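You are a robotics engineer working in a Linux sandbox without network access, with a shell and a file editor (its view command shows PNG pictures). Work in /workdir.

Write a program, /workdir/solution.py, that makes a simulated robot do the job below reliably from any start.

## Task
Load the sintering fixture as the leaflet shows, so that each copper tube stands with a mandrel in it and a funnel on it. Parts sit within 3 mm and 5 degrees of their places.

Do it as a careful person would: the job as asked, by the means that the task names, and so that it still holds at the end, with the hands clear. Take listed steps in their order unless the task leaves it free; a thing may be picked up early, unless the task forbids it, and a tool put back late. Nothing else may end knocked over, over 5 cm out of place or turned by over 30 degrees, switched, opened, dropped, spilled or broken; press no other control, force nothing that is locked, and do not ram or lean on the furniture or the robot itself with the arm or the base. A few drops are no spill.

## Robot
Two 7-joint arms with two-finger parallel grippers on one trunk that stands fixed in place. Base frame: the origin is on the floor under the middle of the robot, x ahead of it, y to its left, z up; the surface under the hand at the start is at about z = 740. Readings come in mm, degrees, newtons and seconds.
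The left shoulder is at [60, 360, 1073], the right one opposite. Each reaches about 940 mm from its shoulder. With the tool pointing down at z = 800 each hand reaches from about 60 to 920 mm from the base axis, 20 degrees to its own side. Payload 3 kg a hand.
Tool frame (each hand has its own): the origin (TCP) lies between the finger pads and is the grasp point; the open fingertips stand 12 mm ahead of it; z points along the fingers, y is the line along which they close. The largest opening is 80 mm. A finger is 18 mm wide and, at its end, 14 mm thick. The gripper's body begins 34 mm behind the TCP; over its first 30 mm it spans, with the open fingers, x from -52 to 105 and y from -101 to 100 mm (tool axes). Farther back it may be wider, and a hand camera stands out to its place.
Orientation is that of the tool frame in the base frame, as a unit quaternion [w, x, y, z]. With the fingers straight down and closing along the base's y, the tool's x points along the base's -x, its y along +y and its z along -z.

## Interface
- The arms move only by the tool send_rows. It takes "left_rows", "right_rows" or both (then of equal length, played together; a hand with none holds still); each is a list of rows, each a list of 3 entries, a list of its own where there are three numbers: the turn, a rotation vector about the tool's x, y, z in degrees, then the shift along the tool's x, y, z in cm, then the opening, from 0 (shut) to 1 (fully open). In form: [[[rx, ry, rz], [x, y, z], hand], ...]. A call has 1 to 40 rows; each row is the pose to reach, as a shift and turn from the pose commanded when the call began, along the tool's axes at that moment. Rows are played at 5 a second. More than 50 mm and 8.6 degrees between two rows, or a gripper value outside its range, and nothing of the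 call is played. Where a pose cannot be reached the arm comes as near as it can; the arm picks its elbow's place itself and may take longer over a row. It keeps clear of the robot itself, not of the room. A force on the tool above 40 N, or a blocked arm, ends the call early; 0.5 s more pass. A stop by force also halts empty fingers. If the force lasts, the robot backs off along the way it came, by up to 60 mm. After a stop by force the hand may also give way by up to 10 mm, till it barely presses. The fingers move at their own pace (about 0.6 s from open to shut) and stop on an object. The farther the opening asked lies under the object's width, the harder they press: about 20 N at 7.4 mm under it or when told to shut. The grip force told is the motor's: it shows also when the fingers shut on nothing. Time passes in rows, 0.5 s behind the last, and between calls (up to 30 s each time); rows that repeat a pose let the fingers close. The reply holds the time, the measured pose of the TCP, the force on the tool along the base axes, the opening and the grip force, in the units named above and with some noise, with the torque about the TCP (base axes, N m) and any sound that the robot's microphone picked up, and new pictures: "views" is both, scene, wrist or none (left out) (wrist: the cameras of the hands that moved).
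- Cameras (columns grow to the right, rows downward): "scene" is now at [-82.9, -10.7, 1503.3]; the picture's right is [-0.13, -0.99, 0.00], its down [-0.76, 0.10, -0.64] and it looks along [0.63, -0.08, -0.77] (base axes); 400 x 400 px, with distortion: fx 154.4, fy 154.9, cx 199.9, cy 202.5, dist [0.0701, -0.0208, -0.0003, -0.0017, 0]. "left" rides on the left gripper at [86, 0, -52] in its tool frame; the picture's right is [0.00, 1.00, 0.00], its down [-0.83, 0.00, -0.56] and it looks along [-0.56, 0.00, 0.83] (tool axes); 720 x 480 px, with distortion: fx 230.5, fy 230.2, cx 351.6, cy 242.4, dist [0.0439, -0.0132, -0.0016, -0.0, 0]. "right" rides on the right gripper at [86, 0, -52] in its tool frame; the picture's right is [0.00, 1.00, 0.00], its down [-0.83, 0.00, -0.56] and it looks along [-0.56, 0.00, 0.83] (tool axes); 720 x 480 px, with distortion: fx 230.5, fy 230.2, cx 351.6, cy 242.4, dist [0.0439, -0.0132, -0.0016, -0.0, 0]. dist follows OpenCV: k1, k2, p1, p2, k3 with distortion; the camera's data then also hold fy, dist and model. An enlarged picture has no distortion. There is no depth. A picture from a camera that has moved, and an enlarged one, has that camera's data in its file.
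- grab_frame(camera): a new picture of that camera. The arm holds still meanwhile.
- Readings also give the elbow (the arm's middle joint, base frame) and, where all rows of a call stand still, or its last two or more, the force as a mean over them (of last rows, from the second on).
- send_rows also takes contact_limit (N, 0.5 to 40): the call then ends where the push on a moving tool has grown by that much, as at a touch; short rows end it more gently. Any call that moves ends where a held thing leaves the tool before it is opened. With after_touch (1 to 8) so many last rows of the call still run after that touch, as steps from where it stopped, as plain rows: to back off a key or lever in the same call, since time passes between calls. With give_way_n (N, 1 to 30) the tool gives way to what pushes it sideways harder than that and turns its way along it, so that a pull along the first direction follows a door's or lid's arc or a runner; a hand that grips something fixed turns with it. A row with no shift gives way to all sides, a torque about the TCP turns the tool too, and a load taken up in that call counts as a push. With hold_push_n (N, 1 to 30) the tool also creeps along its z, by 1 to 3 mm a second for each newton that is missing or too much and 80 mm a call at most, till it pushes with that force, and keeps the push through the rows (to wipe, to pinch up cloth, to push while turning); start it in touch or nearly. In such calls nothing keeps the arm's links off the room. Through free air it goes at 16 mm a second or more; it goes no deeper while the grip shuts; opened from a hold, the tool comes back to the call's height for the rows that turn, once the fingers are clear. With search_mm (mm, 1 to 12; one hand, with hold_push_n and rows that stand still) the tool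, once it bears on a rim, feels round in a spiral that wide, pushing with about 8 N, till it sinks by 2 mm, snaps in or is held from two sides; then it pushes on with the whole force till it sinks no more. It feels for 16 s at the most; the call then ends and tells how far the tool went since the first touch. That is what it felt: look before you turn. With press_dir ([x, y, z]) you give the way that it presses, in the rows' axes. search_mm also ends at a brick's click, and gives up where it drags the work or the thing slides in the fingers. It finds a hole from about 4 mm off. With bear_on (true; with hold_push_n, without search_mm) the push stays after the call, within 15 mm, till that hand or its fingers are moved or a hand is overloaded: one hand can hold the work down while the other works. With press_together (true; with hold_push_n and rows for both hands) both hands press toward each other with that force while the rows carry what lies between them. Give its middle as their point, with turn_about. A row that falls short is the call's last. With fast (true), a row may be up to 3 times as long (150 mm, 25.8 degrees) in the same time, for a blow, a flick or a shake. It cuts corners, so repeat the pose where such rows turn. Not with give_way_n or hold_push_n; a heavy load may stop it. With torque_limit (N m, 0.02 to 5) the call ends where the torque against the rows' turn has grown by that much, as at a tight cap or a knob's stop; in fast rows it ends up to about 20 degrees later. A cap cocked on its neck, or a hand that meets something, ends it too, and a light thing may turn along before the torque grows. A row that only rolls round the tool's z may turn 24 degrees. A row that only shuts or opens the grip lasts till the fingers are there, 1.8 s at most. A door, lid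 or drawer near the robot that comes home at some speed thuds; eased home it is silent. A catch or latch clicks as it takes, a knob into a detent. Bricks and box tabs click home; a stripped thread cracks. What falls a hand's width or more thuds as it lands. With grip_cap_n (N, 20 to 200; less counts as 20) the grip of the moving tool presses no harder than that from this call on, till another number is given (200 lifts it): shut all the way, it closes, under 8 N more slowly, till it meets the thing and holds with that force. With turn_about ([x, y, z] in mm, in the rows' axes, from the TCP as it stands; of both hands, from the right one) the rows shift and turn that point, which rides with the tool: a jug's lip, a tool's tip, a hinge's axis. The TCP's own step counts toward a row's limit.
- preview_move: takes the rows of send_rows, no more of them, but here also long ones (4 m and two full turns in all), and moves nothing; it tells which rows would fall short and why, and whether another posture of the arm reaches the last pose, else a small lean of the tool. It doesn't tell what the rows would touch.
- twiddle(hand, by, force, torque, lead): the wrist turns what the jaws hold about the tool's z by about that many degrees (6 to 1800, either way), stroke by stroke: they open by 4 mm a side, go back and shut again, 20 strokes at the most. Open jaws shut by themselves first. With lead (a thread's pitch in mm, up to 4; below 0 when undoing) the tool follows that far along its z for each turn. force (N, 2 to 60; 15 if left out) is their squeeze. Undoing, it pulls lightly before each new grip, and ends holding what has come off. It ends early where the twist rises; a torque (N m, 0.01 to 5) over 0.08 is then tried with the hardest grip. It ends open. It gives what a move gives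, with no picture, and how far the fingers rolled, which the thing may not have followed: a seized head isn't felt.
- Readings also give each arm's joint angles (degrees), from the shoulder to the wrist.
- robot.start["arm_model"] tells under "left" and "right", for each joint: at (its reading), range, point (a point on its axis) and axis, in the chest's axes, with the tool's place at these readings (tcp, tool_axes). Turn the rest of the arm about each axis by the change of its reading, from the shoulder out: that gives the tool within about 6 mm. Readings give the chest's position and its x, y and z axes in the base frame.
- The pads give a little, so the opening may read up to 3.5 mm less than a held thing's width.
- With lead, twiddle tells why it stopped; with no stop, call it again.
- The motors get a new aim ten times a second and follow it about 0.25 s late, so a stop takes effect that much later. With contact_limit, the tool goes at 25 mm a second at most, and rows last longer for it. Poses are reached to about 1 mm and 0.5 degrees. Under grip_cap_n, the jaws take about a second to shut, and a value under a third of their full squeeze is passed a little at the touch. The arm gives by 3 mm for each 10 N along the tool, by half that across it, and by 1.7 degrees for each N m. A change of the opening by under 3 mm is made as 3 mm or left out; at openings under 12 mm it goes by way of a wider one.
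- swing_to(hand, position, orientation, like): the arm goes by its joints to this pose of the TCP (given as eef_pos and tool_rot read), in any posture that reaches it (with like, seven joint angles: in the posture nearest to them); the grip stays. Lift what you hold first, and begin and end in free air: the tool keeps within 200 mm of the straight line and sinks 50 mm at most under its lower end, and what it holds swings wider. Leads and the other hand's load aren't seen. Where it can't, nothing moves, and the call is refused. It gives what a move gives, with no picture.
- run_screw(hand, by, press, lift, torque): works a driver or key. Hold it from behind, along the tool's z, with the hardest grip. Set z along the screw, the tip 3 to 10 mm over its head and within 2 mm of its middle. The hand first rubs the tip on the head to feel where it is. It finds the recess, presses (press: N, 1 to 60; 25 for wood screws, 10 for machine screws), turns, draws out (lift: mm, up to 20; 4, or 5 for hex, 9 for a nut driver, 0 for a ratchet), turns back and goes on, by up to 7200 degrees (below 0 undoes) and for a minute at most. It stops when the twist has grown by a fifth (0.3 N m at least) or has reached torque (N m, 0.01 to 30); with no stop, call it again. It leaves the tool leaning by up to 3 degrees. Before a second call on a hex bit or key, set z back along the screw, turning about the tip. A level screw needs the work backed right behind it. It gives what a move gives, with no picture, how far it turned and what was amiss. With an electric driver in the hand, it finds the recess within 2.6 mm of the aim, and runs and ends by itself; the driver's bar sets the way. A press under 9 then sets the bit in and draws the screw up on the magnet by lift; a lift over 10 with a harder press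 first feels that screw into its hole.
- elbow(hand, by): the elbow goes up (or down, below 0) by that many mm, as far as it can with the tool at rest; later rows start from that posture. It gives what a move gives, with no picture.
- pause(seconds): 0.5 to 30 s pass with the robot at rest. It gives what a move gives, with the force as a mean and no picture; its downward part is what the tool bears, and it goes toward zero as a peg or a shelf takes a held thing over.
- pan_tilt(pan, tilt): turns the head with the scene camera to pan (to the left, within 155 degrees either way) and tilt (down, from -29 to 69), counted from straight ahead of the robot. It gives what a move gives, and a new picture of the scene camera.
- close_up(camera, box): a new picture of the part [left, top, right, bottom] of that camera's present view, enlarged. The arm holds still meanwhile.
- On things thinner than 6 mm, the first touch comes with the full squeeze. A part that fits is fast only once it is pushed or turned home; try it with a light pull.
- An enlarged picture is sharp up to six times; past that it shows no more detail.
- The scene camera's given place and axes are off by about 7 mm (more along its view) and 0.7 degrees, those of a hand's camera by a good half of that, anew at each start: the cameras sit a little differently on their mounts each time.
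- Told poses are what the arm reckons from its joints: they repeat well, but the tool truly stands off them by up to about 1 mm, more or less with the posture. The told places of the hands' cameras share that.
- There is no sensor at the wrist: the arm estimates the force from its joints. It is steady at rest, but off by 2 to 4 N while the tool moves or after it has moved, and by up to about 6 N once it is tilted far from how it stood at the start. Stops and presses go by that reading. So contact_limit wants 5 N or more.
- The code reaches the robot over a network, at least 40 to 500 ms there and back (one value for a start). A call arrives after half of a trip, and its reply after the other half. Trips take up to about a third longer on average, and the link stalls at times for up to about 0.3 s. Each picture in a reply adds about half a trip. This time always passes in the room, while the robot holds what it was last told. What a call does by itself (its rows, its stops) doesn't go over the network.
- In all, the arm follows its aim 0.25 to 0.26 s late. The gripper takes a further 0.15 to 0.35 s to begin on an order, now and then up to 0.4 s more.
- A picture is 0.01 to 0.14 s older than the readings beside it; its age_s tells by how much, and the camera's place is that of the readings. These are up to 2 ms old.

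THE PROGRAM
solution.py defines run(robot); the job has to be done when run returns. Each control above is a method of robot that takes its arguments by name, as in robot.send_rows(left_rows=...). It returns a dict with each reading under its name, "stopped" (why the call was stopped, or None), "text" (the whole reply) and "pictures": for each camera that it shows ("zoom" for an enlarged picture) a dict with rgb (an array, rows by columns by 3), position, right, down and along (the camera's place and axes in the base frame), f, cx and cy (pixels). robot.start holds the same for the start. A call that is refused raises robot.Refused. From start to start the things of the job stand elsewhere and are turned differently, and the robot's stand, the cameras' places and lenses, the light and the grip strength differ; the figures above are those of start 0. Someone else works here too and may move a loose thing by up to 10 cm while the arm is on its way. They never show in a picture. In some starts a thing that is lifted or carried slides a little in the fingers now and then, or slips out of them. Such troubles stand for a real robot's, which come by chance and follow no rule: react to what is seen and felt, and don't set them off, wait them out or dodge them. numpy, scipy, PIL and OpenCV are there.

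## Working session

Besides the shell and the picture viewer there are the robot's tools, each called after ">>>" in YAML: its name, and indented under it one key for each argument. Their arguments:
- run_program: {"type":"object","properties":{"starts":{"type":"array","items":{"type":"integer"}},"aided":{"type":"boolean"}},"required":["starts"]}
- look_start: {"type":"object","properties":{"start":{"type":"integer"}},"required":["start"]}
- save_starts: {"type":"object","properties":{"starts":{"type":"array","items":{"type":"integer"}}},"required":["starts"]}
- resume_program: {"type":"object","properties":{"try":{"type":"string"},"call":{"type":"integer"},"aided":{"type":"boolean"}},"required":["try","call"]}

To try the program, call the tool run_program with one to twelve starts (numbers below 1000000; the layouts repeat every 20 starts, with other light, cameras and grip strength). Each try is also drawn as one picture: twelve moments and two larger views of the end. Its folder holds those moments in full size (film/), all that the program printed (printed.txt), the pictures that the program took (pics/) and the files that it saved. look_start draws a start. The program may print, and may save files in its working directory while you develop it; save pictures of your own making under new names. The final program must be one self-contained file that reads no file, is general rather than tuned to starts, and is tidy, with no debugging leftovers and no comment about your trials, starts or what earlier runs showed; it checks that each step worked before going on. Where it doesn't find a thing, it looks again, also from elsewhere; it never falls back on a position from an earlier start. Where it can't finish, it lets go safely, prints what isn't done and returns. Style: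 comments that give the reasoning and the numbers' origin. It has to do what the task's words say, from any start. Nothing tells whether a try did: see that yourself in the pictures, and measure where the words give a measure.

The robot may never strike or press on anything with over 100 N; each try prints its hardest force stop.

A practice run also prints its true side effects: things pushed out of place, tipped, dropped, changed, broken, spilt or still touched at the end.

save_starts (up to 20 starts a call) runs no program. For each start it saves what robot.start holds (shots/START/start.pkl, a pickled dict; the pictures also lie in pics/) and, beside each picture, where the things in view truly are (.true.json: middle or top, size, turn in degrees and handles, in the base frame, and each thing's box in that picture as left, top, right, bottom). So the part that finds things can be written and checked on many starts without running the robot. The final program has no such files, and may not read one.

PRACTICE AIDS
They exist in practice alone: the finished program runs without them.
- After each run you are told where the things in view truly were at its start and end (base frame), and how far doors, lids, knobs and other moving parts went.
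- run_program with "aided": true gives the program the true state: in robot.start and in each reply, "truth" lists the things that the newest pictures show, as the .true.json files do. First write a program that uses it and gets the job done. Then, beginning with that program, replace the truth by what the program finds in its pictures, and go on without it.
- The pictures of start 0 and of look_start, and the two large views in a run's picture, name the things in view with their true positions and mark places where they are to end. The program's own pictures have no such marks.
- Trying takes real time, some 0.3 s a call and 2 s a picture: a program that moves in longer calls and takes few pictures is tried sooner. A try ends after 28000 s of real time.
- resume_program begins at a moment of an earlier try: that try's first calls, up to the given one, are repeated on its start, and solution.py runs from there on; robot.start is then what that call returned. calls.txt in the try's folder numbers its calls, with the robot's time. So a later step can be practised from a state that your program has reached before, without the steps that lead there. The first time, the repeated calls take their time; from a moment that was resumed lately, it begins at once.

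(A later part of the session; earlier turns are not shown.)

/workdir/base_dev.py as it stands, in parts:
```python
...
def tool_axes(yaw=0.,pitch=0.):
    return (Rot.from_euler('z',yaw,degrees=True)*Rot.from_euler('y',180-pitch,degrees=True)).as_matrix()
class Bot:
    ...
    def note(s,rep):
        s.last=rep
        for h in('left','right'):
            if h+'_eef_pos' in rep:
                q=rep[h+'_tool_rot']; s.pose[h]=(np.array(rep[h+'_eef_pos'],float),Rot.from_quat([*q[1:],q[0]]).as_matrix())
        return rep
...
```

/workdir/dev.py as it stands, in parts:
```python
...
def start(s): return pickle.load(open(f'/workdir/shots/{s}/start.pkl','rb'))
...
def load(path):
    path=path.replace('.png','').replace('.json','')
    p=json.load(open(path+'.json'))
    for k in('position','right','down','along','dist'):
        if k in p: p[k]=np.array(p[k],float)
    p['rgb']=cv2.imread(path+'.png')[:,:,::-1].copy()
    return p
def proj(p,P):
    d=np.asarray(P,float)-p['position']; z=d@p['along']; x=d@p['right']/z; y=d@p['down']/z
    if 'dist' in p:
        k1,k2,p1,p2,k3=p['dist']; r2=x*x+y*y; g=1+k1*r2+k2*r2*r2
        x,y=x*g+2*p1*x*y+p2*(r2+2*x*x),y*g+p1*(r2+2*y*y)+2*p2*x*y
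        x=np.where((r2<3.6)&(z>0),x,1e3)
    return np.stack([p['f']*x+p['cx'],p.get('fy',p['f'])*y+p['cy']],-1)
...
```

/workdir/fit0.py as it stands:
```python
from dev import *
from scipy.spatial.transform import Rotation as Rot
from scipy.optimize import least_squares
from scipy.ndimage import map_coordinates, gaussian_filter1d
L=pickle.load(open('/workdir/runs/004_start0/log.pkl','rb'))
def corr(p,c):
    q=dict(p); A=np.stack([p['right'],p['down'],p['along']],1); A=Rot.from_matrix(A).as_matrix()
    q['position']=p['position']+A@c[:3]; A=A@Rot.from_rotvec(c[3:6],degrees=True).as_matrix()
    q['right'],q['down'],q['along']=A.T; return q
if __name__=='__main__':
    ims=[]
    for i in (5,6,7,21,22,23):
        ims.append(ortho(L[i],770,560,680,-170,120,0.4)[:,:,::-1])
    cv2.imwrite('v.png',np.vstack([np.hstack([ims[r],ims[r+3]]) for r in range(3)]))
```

View /workdir/v.png

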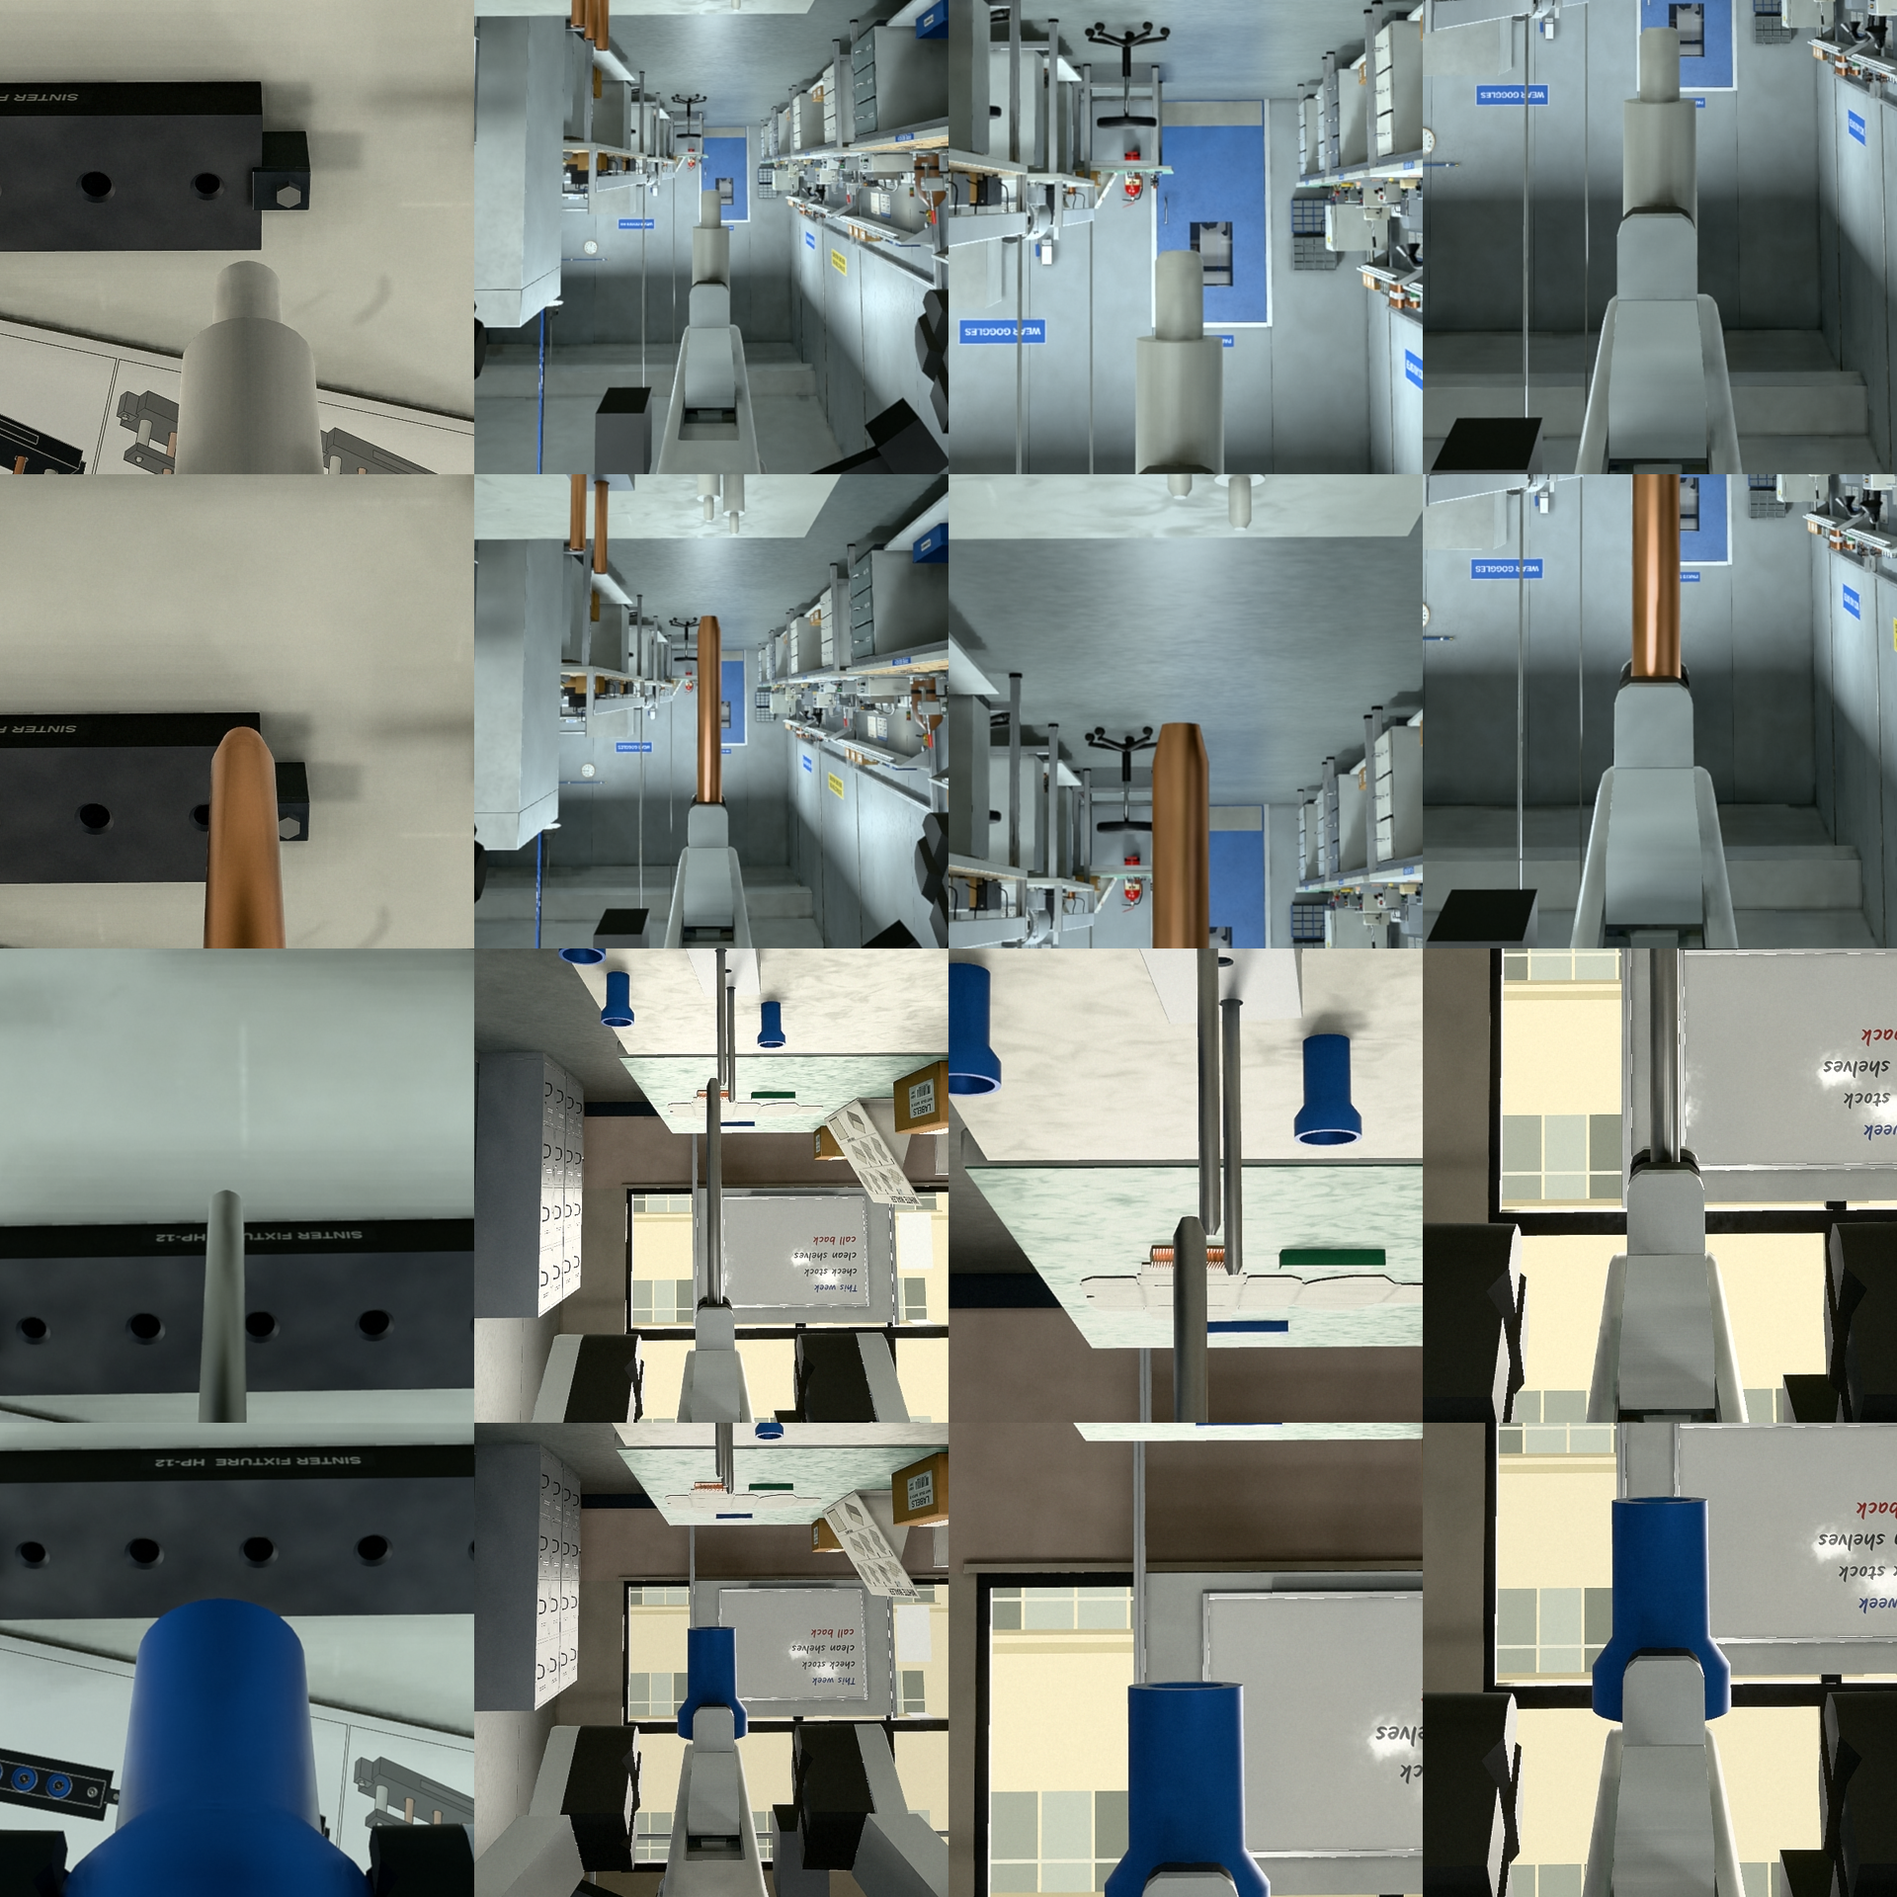

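```bash
cd /workdir; cat base_dev.py > solution.py; cat >> solution.py <<'E'
def run(robot):
    b=Bot(robot); h='left'; p,R=b.pose[h]; p=p.copy(); R=tool_axes()
    def step(d,w=(0,0,0),n=1,hold=0,tag='',**kw):
        nonlocal p,R
        d=np.array(d,float); w=np.array(w,float); dl=R.T@d; wl=R.T@w
        rows=[[list(wl*k/n),list(dl*k/n/10),1.] for k in range(1,n+1)]; rows+=[rows[-1]]*hold
        r=b.note(robot.send_rows(left_rows=rows,**kw)); p=p+d; R=Rot.from_rotvec(w,degrees=True).as_matrix()@R
        print(tag,d,w,'|',np.round(b.pose[h][0]-p,1),np.round(Rot.from_matrix(b.pose[h][1]@R.T).as_rotvec(degrees=True),2),r['clock'])
    step([0,0,0]); step([-40,0,-60],n=3); step([0,0,0]); step([0,0,0],hold=5)
    for d in(.2,.2,.2,.4,.4,.6,.6,1,1,2,2,-.3,-.3,-.6,-1,-2,5,5,-5,10,-10): step([0,d,0])
    for k in range(3): step([0,0,-10]); 
    for k in range(3): step([0,0,10],n=5,hold=3,tag='slow')
    for k in range(3): step([0,0,-10],n=2,contact_limit=8,tag='cl')
    for w in(.1,.1,.2,.3,.5,1,1,-1,3,-3,-2.2): step([0,0,0],[w,0,0])
    for w in(.1,.2,.5): step([0,0,10],[0,w,0])
    for k in range(4): step([30*(-1)**k,0,0],n=2)
    for k in range(4): step([0,0,0],[0,0,20*(-1)**k],n=3)
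E
```

```text
(no output)
```

>>> run_program:
  starts: [0]
  aided: true

```text
start 0: the program ran to its end; ended at 54 s after 56 calls; force stops 0; side effects: none; picture: runs/006_start0/film.png
truly, at the start (base frame, mm): ceramic post middle [459.0, 247.0, 792.0], turned -61.0 degrees; ceramic post middle [481.0, 209.0, 792.0], turned -61.0 degrees; guide bar middle [446.0, 21.0, 746.0], turned -93.0 degrees; swaged tube middle [581.0, 294.0, 801.0], turned -90.0 degrees; swaged tube middle [582.0, 250.0, 801.0], turned -90.0 degrees; swaged tube middle [582.0, 206.0, 801.0], turned -90.0 degrees; steel mandrel middle [487.0, -218.0, 813.0], turned -83.0 degrees; steel mandrel middle [493.0, -261.0, 813.0], turned -83.0 degrees; steel mandrel middle [498.0, -305.0, 813.0], turned -83.0 degrees; powder funnel middle [385.0, -179.0, 765.0], turned 0.0 degrees; powder funnel middle [551.0, -445.0, 765.0], turned 131.0 degrees; powder funnel middle [383.0, -349.0, 765.0], turned 141.0 degrees; mandrel stand middle [493.0, -261.0, 755.0], turned -83.0 degrees; tube stand middle [582.0, 250.0, 755.0], turned -90.0 degrees; post stand middle [470.0, 228.0, 755.0], turned -61.0 degrees; sintering leaflet middle [817.0, -32.0, 873.0], turned -108.0 degrees
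truly, at the end (base frame, mm): ceramic post middle [459.0, 247.0, 792.0], turned -61.0 degrees; ceramic post middle [481.0, 209.0, 792.0], turned -61.0 degrees; guide bar middle [446.0, 21.0, 746.0], turned -93.0 degrees; swaged tube middle [581.0, 294.0, 801.0], turned -90.0 degrees; swaged tube middle [582.0, 250.0, 801.0], turned -90.0 degrees; swaged tube middle [582.0, 206.0, 801.0], turned -90.0 degrees; steel mandrel middle [487.0, -218.0, 813.0], turned -83.0 degrees; steel mandrel middle [493.0, -261.0, 813.0], turned -83.0 degrees; steel mandrel middle [498.0, -305.0, 813.0], turned -83.0 degrees; powder funnel middle [385.0, -179.0, 765.0], turned 0.0 degrees; powder funnel middle [551.0, -445.0, 765.0], turned 131.0 degrees; powder funnel middle [383.0, -349.0, 765.0], turned 141.0 degrees; mandrel stand middle [493.0, -261.0, 755.0], turned -83.0 degrees; post stand middle [470.0, 228.0, 755.0], turned -61.0 degrees; tube stand middle [582.0, 250.0, 755.0], turned -90.0 degrees; sintering leaflet middle [817.0, -32.0, 873.0], turned -108.0 degrees
0. 0.] | [0.  0.2 0.2] [0. 0. 0.] 17.0
 [ 0. -2.  0.] [0. 0. 0.] | [-0.2  0.4  0.1] [0. 0. 0.] 17.8
 [0. 5. 0.] [0. 0. 0.] | [0.3 0.3 0. ] [0. 0. 0.] 18.6
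 [0. 5. 0.] [0. 0. 0.] | [-0.2 -0.3  0.2] [0. 0. 0.] 19.4
 [ 0. -5.  0.] [0. 0. 0.] | [-0.2  0.7  0.3] [0. 0. 0.] 20.2
 [ 0. 10.  0.] [0. 0. 0.] | [0.1 0.5 0.5] [ 0.    0.   -0.11] 21.0
 [  0. -10.   0.] [0. 0. 0.] | [ 0.2 -0.2  0. ] [0. 0. 0.] 21.8
 [  0.   0. -10.] [0. 0. 0.] | [0.2 0.  0.4] [0. 0. 0.] 22.6
 [  0.   0. -10.] [0. 0. 0.] | [-0.5 -0.1 -0.2] [0. 0. 0.] 23.4
 [  0.   0. -10.] [0. 0. 0.] | [-0.5  0.2  0. ] [0. 0. 0.] 24.1
slow [ 0.  0. 10.] [0. 0. 0.] | [-0.3  0.1 -0.1] [0. 0. 0.] 26.3
slow [ 0.  0. 10.] [0. 0. 0.] | [ 0.2  0.3 -0.7] [0. 0. 0.] 28.5
slow [ 0.  0. 10.] [0. 0. 0.] | [ 0.1  0.2 -0.4] [0. 0. 0.] 30.7
cl [  0.   0. -10.] [0. 0. 0.] | [0.3 0.2 0. ] [0. 0. 0.] 31.7
cl [  0.   0. -10.] [0. 0. 0.] | [ 0.   0.1 -0.5] [0. 0. 0.] 32.7
cl [  0.   0. -10.] [0. 0. 0.] | [0.2 0.2 0. ] [0. 0. 0.] 33.7
 [0. 0. 0.] [0.1 0.  0. ] | [0.1 0.2 0.1] [-0.1  0.   0. ] 34.5
 [0. 0. 0.] [0.1 0.  0. ] | [0.1 0.2 0.1] [-0.2  0.   0. ] 35.3
 [0. 0. 0.] [0.2 0.  0. ] | [0.1 0.2 0.1] [ 0.06 -0.11 -0.  ] 36.1
 [0. 0. 0.] [0.3 0.  0. ] | [0.1 0.1 0.1] [-0.24 -0.11 -0.  ] 36.9
 [0. 0. 0.] [0.5 0.  0. ] | [0.1 0.  0.1] [-0.17 -0.11 -0.  ] 37.7
 [0. 0. 0.] [1. 0. 0.] | [ 0.  -0.1 -0.1] [-0.14  0.34  0.01] 38.5
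 [0. 0. 0.] [1. 0. 0.] | [ 0.  -0.2 -0.2] [-0.11  0.12 -0.11] 39.2
 [0. 0. 0.] [-1.  0.  0.] | [-0.1 -0.1 -0.1] [-0.14 -0.34 -0.01] 40.0
 [0. 0. 0.] [3. 0. 0.] | [0.1 0.3 0.6] [-0.04 -0.01  0.11] 40.8
 [0. 0. 0.] [-3.  0.  0.] | [0.1 1.  0.3] [-0.02 -0.11 -0.  ] 41.6
 [0. 0. 0.] [-2.2  0.   0. ] | [0.2 0.6 0.3] [-0.11  0.23 -0.  ] 42.4
 [ 0.  0. 10.] [0.  0.1 0. ] | [-0.1 -0.4 -0.3] [ 0.    0.13 -0.  ] 43.2
 [ 0.  0. 10.] [0.  0.2 0. ] | [ 0.1 -0.2  0. ] [-0.11 -0.07  0.  ] 44.0
 [ 0.  0. 10.] [0.  0.5 0. ] | [-0.1  0.3 -0.3] [ 0.   -0.11 -0.  ] 44.8
 [30.  0.  0.] [0. 0. 0.] | [-0.1  0.9 -0.2] [ 0.  0. -0.] 45.8
 [-30.   0.   0.] [0. 0. 0.] | [-0.1  0.  -0.3] [ 0.   -0.23 -0.  ] 46.8
 [30.  0.  0.] [0. 0. 0.] | [ 0.3  0.  -0.4] [ 0.11  0.   -0.  ] 47.8
 [-30.   0.   0.] [0. 0. 0.] | [-0.8  0.2 -0.9] [ 0.   -0.23 -0.  ] 48.8
 [0. 0. 0.] [ 0.  0. 20.] | [-0.7  0.  -0.4] [ 0.17 -0.19 -0.08] 50.0
 [0. 0. 0.] [  0.   0. -20.] | [-0.6 -0.1 -0.3] [-0.   -0.23 -0.34] 51.2
 [0. 0. 0.] [ 0.  0. 20.] | [-0.6 -0.3 -0.4] [ 0.18 -0.19  0.28] 52.4
 [0. 0. 0.] [  0.   0. -20.] | [-0.6  0.  -0.3] [-0.   -0.23 -0.11] 53.5
```

```bash
cd /workdir; cat runs/006_start0/printed.txt | head -30
```

```text
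 [0. 0. 0.] [0. 0. 0.] | [0.  0.1 0. ] [0. 0. 0.] 1.3
 [-40.   0. -60.] [0. 0. 0.] | [ 0.  -0.1 -0.3] [0. 0. 0.] 2.5
 [0. 0. 0.] [0. 0. 0.] | [-0.3  0.   0.2] [0. 0. 0.] 3.3
 [0. 0. 0.] [0. 0. 0.] | [-0.3  0.1  0.2] [0. 0. 0.] 5.1
 [0.  0.2 0. ] [0. 0. 0.] | [-0.3 -0.1  0.2] [0. 0. 0.] 5.9
 [0.  0.2 0. ] [0. 0. 0.] | [-0.3 -0.3  0.2] [0. 0. 0.] 6.7
 [0.  0.2 0. ] [0. 0. 0.] | [-0.1  0.8  0.2] [0. 0. 0.] 7.5
 [0.  0.4 0. ] [0. 0. 0.] | [-0.2  0.3  0.2] [0. 0. 0.] 8.3
 [0.  0.4 0. ] [0. 0. 0.] | [-0.1  0.   0.2] [0. 0. 0.] 9.1
 [0.  0.6 0. ] [0. 0. 0.] | [0.  0.2 0.2] [0. 0. 0.] 9.9
 [0.  0.6 0. ] [0. 0. 0.] | [0.2 0.5 0.1] [ 0.    0.   -0.11] 10.7
 [0. 1. 0.] [0. 0. 0.] | [0.4 0.6 0.2] [ 0.    0.   -0.11] 11.5
 [0. 1. 0.] [0. 0. 0.] | [ 0.4 -0.4  0.3] [0. 0. 0.] 12.3
 [0. 2. 0.] [0. 0. 0.] | [-0.1  0.3  0.2] [0. 0. 0.] 13.1
 [0. 2. 0.] [0. 0. 0.] | [ 0.3  0.3 -0.1] [0. 0. 0.] 13.8
 [ 0.  -0.3  0. ] [0. 0. 0.] | [0.3 0.6 0. ] [0. 0. 0.] 14.6
 [ 0.  -0.3  0. ] [0. 0. 0.] | [ 0.  -0.3  0.2] [0. 0. 0.] 15.4
 [ 0.  -0.6  0. ] [0. 0. 0.] | [0.  0.4 0.2] [0. 0. 0.] 16.2
 [ 0. -1.  0.] [0. 0. 0.] | [0.  0.2 0.2] [0. 0. 0.] 17.0
 [ 0. -2.  0.] [0. 0. 0.] | [-0.2  0.4  0.1] [0. 0. 0.] 17.8
 [0. 5. 0.] [0. 0. 0.] | [0.3 0.3 0. ] [0. 0. 0.] 18.6
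 [0. 5. 0.] [0. 0. 0.] | [-0.2 -0.3  0.2] [0. 0. 0.] 19.4
 [ 0. -5.  0.] [0. 0. 0.] | [-0.2  0.7  0.3] [0. 0. 0.] 20.2
 [ 0. 10.  0.] [0. 0. 0.] | [0.1 0.5 0.5] [ 0.    0.   -0.11] 21.0
 [  0. -10.   0.] [0. 0. 0.] | [ 0.2 -0.2  0. ] [0. 0. 0.] 21.8
 [  0.   0. -10.] [0. 0. 0.] | [0.2 0.  0.4] [0. 0. 0.] 22.6
 [  0.   0. -10.] [0. 0. 0.] | [-0.5 -0.1 -0.2] [0. 0. 0.] 23.4
 [  0.   0. -10.] [0. 0. 0.] | [-0.5  0.2  0. ] [0. 0. 0.] 24.1
slow [ 0.  0. 10.] [0. 0. 0.] | [-0.3  0.1 -0.1] [0. 0. 0.] 26.3
slow [ 0.  0. 10.] [0. 0. 0.] | [ 0.2  0.3 -0.7] [0. 0. 0.] 28.5
```

```bash
cd /workdir; python3 - <<'E'
from fit0 import *
L=pickle.load(open('/workdir/runs/005_start0/log.pkl','rb'))
c=pickle.load(open('x.pkl','rb'))[:6]
def side(p,y,x0,z0,w,h,res=.125):
    Z,X=np.meshgrid(np.arange(z0+h,z0,-res),np.arange(x0-w/2,x0+w/2,res),indexing='ij')
    uv=proj(p,np.stack([X,np.full_like(X,y),Z],-1)).astype(np.float32)
    im=cv2.remap(p['rgb'],uv[...,0],uv[...,1],cv2.INTER_CUBIC)[:,:,::-1].copy()
    for k in range(0,int(h),5):
        cv2.line(im,(0,k*8),(14,k*8),(0,0,255)); cv2.putText(im,str(int(z0+h-k)),(16,k*8+4),0,.4,(0,0,255))
    for k in range(0,int(w),5): cv2.line(im,(k*8,0),(k*8,14),(0,0,255))
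    return im
ims=[side(L[4],60,480,965,40,80),side(L[10],60,480,915,40,80),side(corr(L[16],c),-60,480,895,40,80),side(corr(L[23],c),-60,480,975,50,80)]
p=L[0]; im=cv2.resize(p['rgb'][:480,:,::-1],None,fx=1,fy=1)
top=np.hstack(ims); bot=np.hstack([L[0]['rgb'][:480,20:700,::-1],L[12]['rgb'][:480,20:700,::-1]])
cv2.imwrite('v.png',np.vstack([top,bot]))
E
```

```text
(no output)
```

View /workdir/v.png

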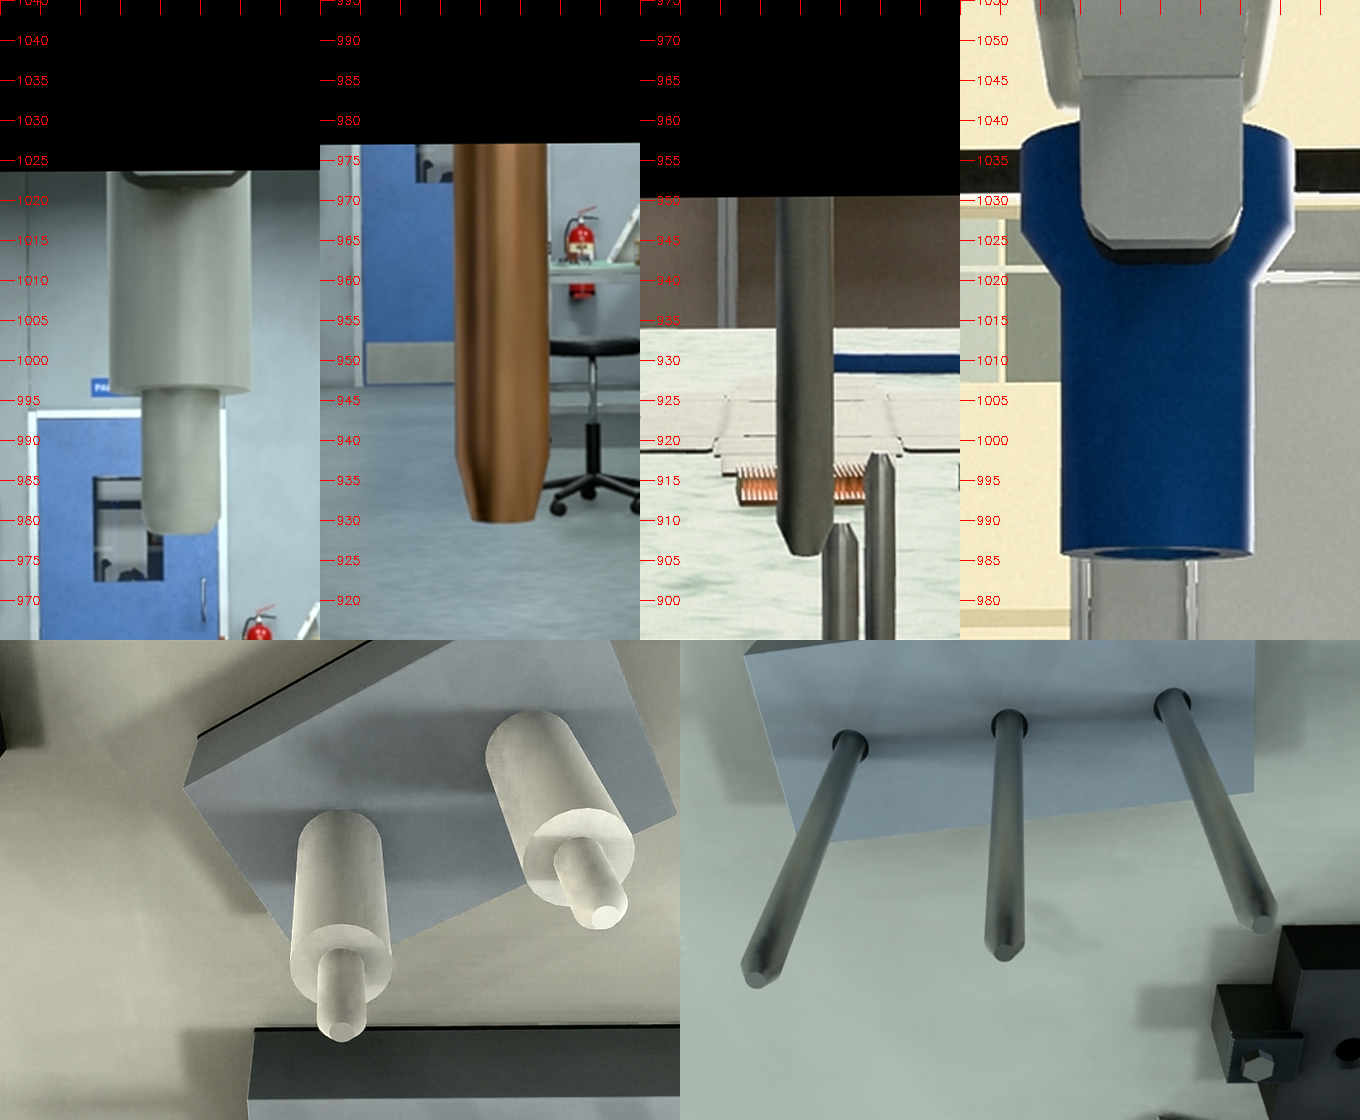

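```bash
cd /workdir; python3 - <<'E'
from fit0 import *
c=pickle.load(open('x.pkl','rb'))[:6]
L4=L
L=pickle.load(open('/workdir/runs/005_start0/log.pkl','rb'))
for p in L4[::4]+L[::3]:
    p0,R0=p['tool']; A=np.stack([p['right'],p['down'],p['along']],1)
    M=np.array([[0,-.8268,-.5625],[1,0,0],[0,-.5625,.8268]]); R=A@M.T
    print(p['hand'],np.round(p0),np.round(R[:,0],2),np.round(p['position']-p0-R@[86,0,-52],2))
def plane(p,o,ax,ay,w,h,res):
    V,U=np.meshgrid(np.arange(-h,h,res),np.arange(-w,w,res),indexing='ij')
    uv=proj(p,o+U[...,None]*ax+V[...,None]*ay).astype(np.float32)
    im=cv2.remap(p['rgb'],uv[...,0],uv[...,1],cv2.INTER_CUBIC)[:,:,::-1].copy(); cv2.line(im,(int(w/res),0),(int(w/res),999),(0,0,255)); cv2.line(im,(0,int(h/res)),(999,int(h/res)),(0,0,255)); return im
ims=[]
for p,z in((L4[45],12),(L[1],36),(L[7],102)):
    p0,R0=p['tool']; ims.append(plane(corr(p,c),p0+R0[:,2]*z+(R0[:,0]*8 if z==12 else 0),R0[:,1],R0[:,2],20,20,.1))
cv2.imwrite('v.png',np.hstack(ims))
E
```

```text
left [582. -29. 951.] [-1.  0. -0.] [-0.12  1.77  0.32]
left [582. -28. 881.] [-1.   -0.01 -0.  ] [-0.14  1.87  0.01]
left [582.  31. 880.] [-1.  0. -0.] [-0.25  1.5   0.29]
left [582. -88. 880.] [-1.  0. -0.] [-0.04  1.59  0.19]
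left [522. -28. 879.] [-1.  0. -0.] [0.03 1.66 0.26]
left [552.   2. 920.] [-0.5   0.86 -0.  ] [ 0.04  1.89 -0.04]
left [552.   2. 920.] [ 0.17  0.99 -0.  ] [0.39 1.81 0.22]
left [552. -59. 920.] [-0.5  -0.87  0.  ] [0.4  1.34 0.21]
left [552. -28. 920.] [-0.91 -0.    0.42] [-0.11  1.94  0.25]
left [552. -28. 920.] [-0.94 -0.   -0.34] [-0.2   1.57 -0.04]
left [500. 150. 999.] [-1.    0.01 -0.01] [-0.04  1.82  0.14]
left [500. 150. 999.] [-1.    0.01 -0.01] [-0.14  1.82  0.04]
left [480. 209. 896.] [-1.  0. -0.] [0.26 1.59 0.21]
right [ 480. -130. 1000.] [ 0.   -0.64 -0.77] [ 0.86 -0.5   0.31]
left [582. 249. 939.] [-1. -0. -0.] [0.3  1.41 0.21]
right [ 480. -130. 1000.] [ 0.01 -0.64 -0.77] [ 0.79 -0.71  0.23]
right [ 494. -261.  960.] [-1. -0. -0.] [ 0.58 -0.4   0.94]
left [ 480.  130. 1000.] [ 0.    0.64 -0.77] [ 0.16  2.04 -0.07]
right [ 385. -180.  874.] [-1.  0.  0.] [ 0.47 -0.39  0.45]
left [ 480.  130. 1000.] [-0.    0.64 -0.77] [0.29 2.15 0.04]
```

View /workdir/v.png

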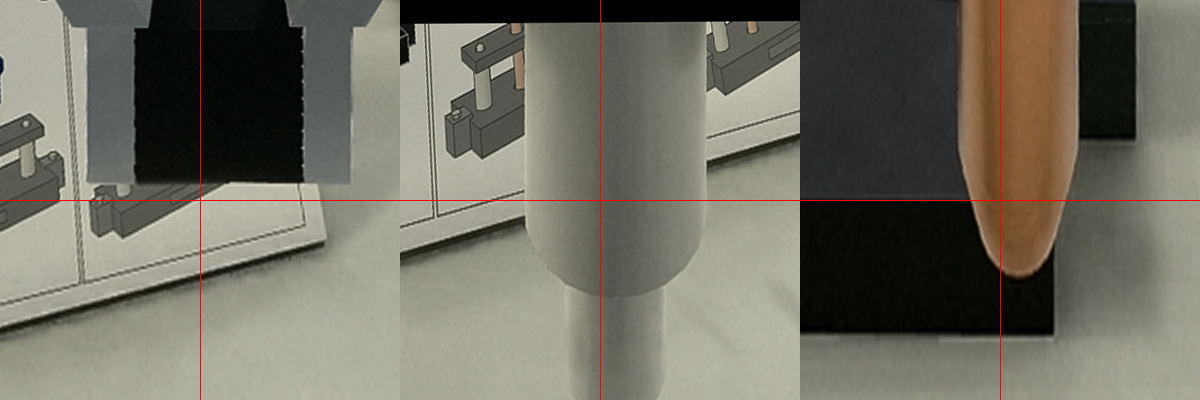

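```bash
cd /workdir; cat > base2.py <<'E'
import numpy as np, cv2, pickle
from scipy.spatial.transform import Rotation as Rot
M=np.array([[0,-.8268,-.5625],[1,0,0],[0,-.5625,.8268]]); MOUNT=np.array([86,0,-52.])
def axes(yaw=0.,pitch=0.):
    return (Rot.from_euler('z',yaw,degrees=True)*Rot.from_euler('y',180-pitch,degrees=True)).as_matrix()
LOG=[]
class Arm:
    def __init__(s,robot,h):
        s.r=robot; s.h=h; s.off=np.zeros(3); s.note(robot.start); p=robot.start['pictures'][h]
        A=np.stack([p['right'],p['down'],p['along']],1); s.R=Rot.from_matrix(A@M.T).as_matrix(); s.off=p['position']-s.R@MOUNT-s.at; s.note(robot.start); s.p=s.at.copy(); s.open=1.; s.key=None
    def note(s,rep):
        s.rep=rep; s.at=np.array(rep[s.h+'_eef_pos'])+s.off; s.F=np.array(rep[s.h+'_wrist_force']); s.gap=rep[s.h+'_finger_gap']
    def move(s,p,yaw=None,pitch=0,step=45,say=False,**kw):
        p=np.array(p,float); R=s.R if yaw is None else axes(yaw,pitch)
        d=s.R.T@(p-s.p); w=Rot.from_matrix(s.R.T@R).as_rotvec(degrees=True)
        n=int(max(1,np.ceil(np.linalg.norm(d)/step),np.ceil(np.linalg.norm(w)/8)))
        rows=[[list(w*k/n),list(d*k/n/10),s.open] for k in range(1,n+1)]; rows+=[rows[-1]]*2
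        s.note(s.r.send_rows(**{s.h+'_rows':rows},**kw))
        if s.rep['stopped']:
            u=(p-s.p)/np.linalg.norm(p-s.p); p=s.p+u*((s.at-s.p)@u)
        s.p,s.R=p,R
        if say or s.rep['stopped'] or np.linalg.norm(s.at-p)>1.6: print(s.h,np.round(s.at,1),'err',np.round(s.at-p,1),'F',s.F,s.gap,(s.rep['stopped'] or '')[:30],[l for l in s.rep['text'].split('\n') if 'sound' in l or 'heard' in l])
    def grip(s,gap,**kw):
        s.open=gap/80; s.note(s.r.send_rows(**{s.h+'_rows':[[[0,0,0],[0,0,0],s.open]]*2},**kw))
    def pic(s,box=None,tag=''):
        rep=s.r.grab_frame(camera=s.h) if box is None else s.r.close_up(camera=s.h,box=[int(b) for b in box])
        p=list(rep['pictures'].values())[0]; p.update(hand=s.h,tag=tag,at=s.at-s.off,gap=s.gap,truth=rep.get('truth')); LOG.append(p); return p
    def zoom(s,P,mag=6,tag=''):
        d=M.T@(s.R.T@(np.array(P,float)-s.p)-MOUNT); x,y=d[:2]/d[2]; r2=x*x+y*y; g=1+.0439*r2-.0132*r2*r2
        u,v=351.6+230.5*x*g,242.4+230.2*y*g; w,hh=360/mag,240/mag
        u=np.clip(u,w,720-w); v=np.clip(v,hh,480-hh)
        return s.pic([u-w,v-hh,u+w,v+hh],tag)
E
cat base2.py > solution.py; cat >> solution.py <<'E'
def run(robot):
    l=Arm(robot,'left'); r=Arm(robot,'right'); F=np.array([610.35,-48.66])
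    def cycle(a,xy,z,w,y0,dy,z1,y1,zc,tag,pitch=0):
        a.grip(w+14); a.move([*xy,zc],y0,pitch); a.move([*xy,z+30]); a.move([*xy,z],contact_limit=8,say=True); a.grip(0); print(tag,a.gap); a.move([*xy,zc],step=25)
        t=F+[0,dy]; a.move([*t,zc],y1,pitch); a.pic(tag=tag+'_hover'); a.zoom([*t,zc-40],2,tag+'_hz')
        a.move([*t,z1],contact_limit=7,say=True); z2=a.p[2]; a.grip(w+14); a.move([*t,z2+50]); a.zoom([*t,z2-20],2.5,tag+'_done'); a.move([*t,zc])
    r.move([400,-480,1050],0)
    cycle(l,(481,209),806,18,30,-95,790,0,900,'post'); cycle(l,(459,247),806,18,30,95,790,0,900,'post')
    cycle(l,(446,21),753.5,36,-93,0,800,-90,900,'bar')
    for xy,dy in(((582,206),-48),((582,250),0),((581,294),48)): cycle(l,xy,840,12,0,dy,825,0,975,'tube')
    l.move([400,480,1050],0)
    for xy,dy in(((487,-218),48),((493,-261),0),((498,-305),-48)): cycle(r,xy,865,7,7,dy,860,0,1035,'mandrel')
    for xy,dy in(((385,-179),48),((383,-349),0),((551,-445),-48)): cycle(r,xy,784,34,20,dy,860,70,970,'funnel')
    r.move([400,-480,1050],0); l.move([480,100,1000],0); l.move([440,-48,880],0,30); l.pic(tag='end'); l.zoom([*F,840],2,'end'); l.zoom([F[0],F[1]+70,840],3.5,'end')
    pickle.dump(LOG,open('log.pkl','wb'))
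E
```

```text
(no output)
```

>>> run_program:
  starts: [0]
  aided: true

```text
start 0: the program ran to its end; ended at 308 s after 176 calls; force stops 0; side effects: none; picture: runs/007_start0/film.png
truly, at the start (base frame, mm): ceramic post middle [459.0, 247.0, 792.0], turned -61.0 degrees; ceramic post middle [481.0, 209.0, 792.0], turned -61.0 degrees; guide bar middle [446.0, 21.0, 746.0], turned -93.0 degrees; swaged tube middle [581.0, 294.0, 801.0], turned -90.0 degrees; swaged tube middle [582.0, 250.0, 801.0], turned -90.0 degrees; swaged tube middle [582.0, 206.0, 801.0], turned -90.0 degrees; steel mandrel middle [487.0, -218.0, 813.0], turned -83.0 degrees; steel mandrel middle [493.0, -261.0, 813.0], turned -83.0 degrees; steel mandrel middle [498.0, -305.0, 813.0], turned -83.0 degrees; powder funnel middle [385.0, -179.0, 765.0], turned 0.0 degrees; powder funnel middle [551.0, -445.0, 765.0], turned 131.0 degrees; powder funnel middle [383.0, -349.0, 765.0], turned 141.0 degrees; mandrel stand middle [493.0, -261.0, 755.0], turned -83.0 degrees; tube stand middle [582.0, 250.0, 755.0], turned -90.0 degrees; post stand middle [470.0, 228.0, 755.0], turned -61.0 degrees; sintering leaflet middle [817.0, -32.0, 873.0], turned -108.0 degrees
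truly, at the end (base frame, mm): ceramic post middle [610.0, 45.0, 791.0], turned -91.0 degrees; ceramic post middle [610.0, -145.0, 791.0], turned -91.0 degrees; guide bar middle [475.0, -30.0, 746.0], turned -93.0 degrees; swaged tube middle [610.0, -2.0, 803.0], turned -93.0 degrees; swaged tube middle [610.0, -50.0, 803.0], turned -92.0 degrees; swaged tube middle [610.0, -98.0, 803.0], turned -88.0 degrees; steel mandrel middle [610.0, -2.0, 823.0], turned -86.0 degrees; steel mandrel middle [609.0, -50.0, 823.0], turned -91.0 degrees; steel mandrel middle [611.0, -98.0, 823.0], turned -88.0 degrees; powder funnel middle [610.0, -2.0, 793.0], turned 51.0 degrees; powder funnel middle [610.0, -98.0, 793.0], turned 179.0 degrees; powder funnel middle [610.0, -51.0, 793.0], turned -175.0 degrees; mandrel stand middle [493.0, -261.0, 755.0], turned -83.0 degrees; post stand middle [470.0, 228.0, 755.0], turned -61.0 degrees; tube stand middle [582.0, 250.0, 755.0], turned -90.0 degrees; sintering leaflet middle [817.0, -32.0, 873.0], turned -108.0 degrees
left [480.4 209.7 806.1] err [-0.6  0.7  0.1] F [-0.6  0.8  0.1] 32.2  []
post 17.9
left [ 610.1 -143.6  804.2] err [-0.3  0.   0. ] F [0.2 0.  1.8] 17.9 stopped in row 3 (left hand):  []
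left [458.4 247.7 806. ] err [-0.6  0.7  0. ] F [0.  0.2 0.7] 32.0  []
post 17.9
left [609.5  46.8 803.8] err [-0.9  0.4  0. ] F [-1.4  0.6  1.9] 17.9 stopped in row 3 (left hand):  []
left [445.9  20.7 764.3] err [-0.1 -0.3  0. ] F [-1.8  1.3  2.9] 49.9 stopped in row 1 (left hand):  []
bar 0.0
left [610.1 -48.1 799.7] err [-0.3  0.5 -0.3] F [-1.7 -0.4 -0.3] 0.0  []
left [581.6 206.6 840.1] err [-0.4  0.6  0.1] F [-0.5 -0.6  1. ] 26.2  []
tube 12.0
left [610.3 -96.7 842. ] err [-0.1 -0.1  0. ] F [1.  0.2 0.9] 12.0 stopped in row 4 (left hand):  []
left [581.6 250.1 839.9] err [-0.4  0.1 -0.1] F [ 0.7 -0.1  1.3] 25.9  []
tube 11.7
left [610.3 -48.7 841.7] err [-0.1 -0.1  0. ] F [-0.4  1.6 -0.2] 12.0 stopped in row 4 (left hand):  []
left [580.8 294.4 840.7] err [-0.2  0.4  0.7] F [-0.4 -0.5  1.9] 25.9  []
tube 12.0
left [ 6.103e+02 -2.000e-01  8.419e+02] err [-0.1  0.4  0. ] F [ 0.2 -1.9  1.3] 12.0 stopped in row 4 (left hand):  []
right [ 487.6 -218.2  864.3] err [ 0.6 -0.2 -0.7] F [ 0.9 -0.8  0.7] 21.1  []
mandrel 7.2
right [ 6.107e+02 -5.000e-01  8.744e+02] err [0.3 0.1 0. ] F [-0.2 -1.  -1.7] 7.2 stopped in row 4 (right hand): []
right [ 493.7 -261.4  864.8] err [ 0.7 -0.4 -0.2] F [-1.1 -0.5  1.2] 21.1  []
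mandrel 6.7
right [611.  -49.1 874.8] err [ 0.6 -0.5  0. ] F [-1.1 -0.1  0.3] 7.2 stopped in row 4 (right hand): []
right [ 498.  -305.3  865.2] err [-0.  -0.3  0.2] F [-1.3 -0.7 -1.5] 21.1  []
mandrel 7.2
right [610.7 -96.9 875.2] err [ 0.3 -0.3  0. ] F [ 0.8 -1.3  0. ] 7.2 stopped in row 4 (right hand): []
right [ 385.1 -179.7  783.9] err [ 0.1 -0.7 -0.1] F [-0.8 -1.4  0. ] 48.2  []
funnel 33.4
right [ 6.11e+02 -8.00e-01  8.60e+02] err [ 0.6 -0.2  0. ] F [-0.4 -0.6 -0.9] 33.4  []
right [ 383.2 -349.2  784.3] err [ 0.2 -0.2  0.3] F [ 0.5 -1.3  1. ] 48.3  []
funnel 33.9
right [611.1 -49.4 868.4] err [ 0.7 -0.8  0. ] F [-0.2  0.4 -0.8] 33.9 stopped in row 3 (right hand): []
right [ 551.1 -445.2  784.2] err [ 0.1 -0.2  0.2] F [-1.5  0.2  0.2] 48.0  []
funnel 33.4
right [610.5 -97.1 860.5] err [ 0.1 -0.5  0.5] F [-0.2 -0.8  0.8] 33.4  []
```

```bash
cd /workdir; cat runs/007_start0/printed.txt | head -24
```

```text
left [480.4 209.7 806.1] err [-0.6  0.7  0.1] F [-0.6  0.8  0.1] 32.2  []
post 17.9
left [ 610.1 -143.6  804.2] err [-0.3  0.   0. ] F [0.2 0.  1.8] 17.9 stopped in row 3 (left hand):  []
left [458.4 247.7 806. ] err [-0.6  0.7  0. ] F [0.  0.2 0.7] 32.0  []
post 17.9
left [609.5  46.8 803.8] err [-0.9  0.4  0. ] F [-1.4  0.6  1.9] 17.9 stopped in row 3 (left hand):  []
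left [445.9  20.7 764.3] err [-0.1 -0.3  0. ] F [-1.8  1.3  2.9] 49.9 stopped in row 1 (left hand):  []
bar 0.0
left [610.1 -48.1 799.7] err [-0.3  0.5 -0.3] F [-1.7 -0.4 -0.3] 0.0  []
left [581.6 206.6 840.1] err [-0.4  0.6  0.1] F [-0.5 -0.6  1. ] 26.2  []
tube 12.0
left [610.3 -96.7 842. ] err [-0.1 -0.1  0. ] F [1.  0.2 0.9] 12.0 stopped in row 4 (left hand):  []
left [581.6 250.1 839.9] err [-0.4  0.1 -0.1] F [ 0.7 -0.1  1.3] 25.9  []
tube 11.7
left [610.3 -48.7 841.7] err [-0.1 -0.1  0. ] F [-0.4  1.6 -0.2] 12.0 stopped in row 4 (left hand):  []
left [580.8 294.4 840.7] err [-0.2  0.4  0.7] F [-0.4 -0.5  1.9] 25.9  []
tube 12.0
left [ 6.103e+02 -2.000e-01  8.419e+02] err [-0.1  0.4  0. ] F [ 0.2 -1.9  1.3] 12.0 stopped in row 4 (left hand):  []
right [ 487.6 -218.2  864.3] err [ 0.6 -0.2 -0.7] F [ 0.9 -0.8  0.7] 21.1  []
mandrel 7.2
right [ 6.107e+02 -5.000e-01  8.744e+02] err [0.3 0.1 0. ] F [-0.2 -1.  -1.7] 7.2 stopped in row 4 (right hand): []
right [ 493.7 -261.4  864.8] err [ 0.7 -0.4 -0.2] F [-1.1 -0.5  1.2] 21.1  []
mandrel 6.7
right [611.  -49.1 874.8] err [ 0.6 -0.5  0. ] F [-1.1 -0.1  0.3] 7.2 stopped in row 4 (right hand): []
```

```bash
cd /workdir; python3 - <<'E'
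from fit0 import *
L=pickle.load(open('/workdir/runs/007_start0/log.pkl','rb'))
c=pickle.load(open('x.pkl','rb'))[:6]
def side(p,x,y0,z0,w,h,res=.25):
    Z,Y=np.meshgrid(np.arange(z0+h,z0,-res),np.arange(y0+w/2,y0-w/2,-res),indexing='ij')
    uv=proj(p,np.stack([np.full_like(Y,x),Y,Z],-1)).astype(np.float32)
    im=cv2.remap(p['rgb'],uv[...,0],uv[...,1],cv2.INTER_CUBIC)[:,:,::-1].copy()
    for k in range(0,int(h),5):
        cv2.line(im,(0,k*4),(14,k*4),(0,0,255)); cv2.putText(im,str(int(z0+h-k)),(16,k*4+4),0,.4,(0,0,255))
    return im
print([p['tag'] for p in L])
a=side(corr(L[-1],c),610.35,15,760,180,120)
g=lambda i:L[i]['rgb'][:480,:,::-1]
cv2.imwrite('v.png',np.vstack([np.hstack([a,g(4)]),np.hstack([g(13),g(22)]),np.hstack([g(23),g(31)])]))
E
```

```text
['post_hover', 'post_hz', 'post_done', 'post_hover', 'post_hz', 'post_done', 'bar_hover', 'bar_hz', 'bar_done', 'tube_hover', 'tube_hz', 'tube_done', 'tube_hover', 'tube_hz', 'tube_done', 'tube_hover', 'tube_hz', 'tube_done', 'mandrel_hover', 'mandrel_hz', 'mandrel_done', 'mandrel_hover', 'mandrel_hz', 'mandrel_done', 'mandrel_hover', 'mandrel_hz', 'mandrel_done', 'funnel_hover', 'funnel_hz', 'funnel_done', 'funnel_hover', 'funnel_hz', 'funnel_done', 'funnel_hover', 'funnel_hz', 'funnel_done', 'end', 'end', 'end']
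```

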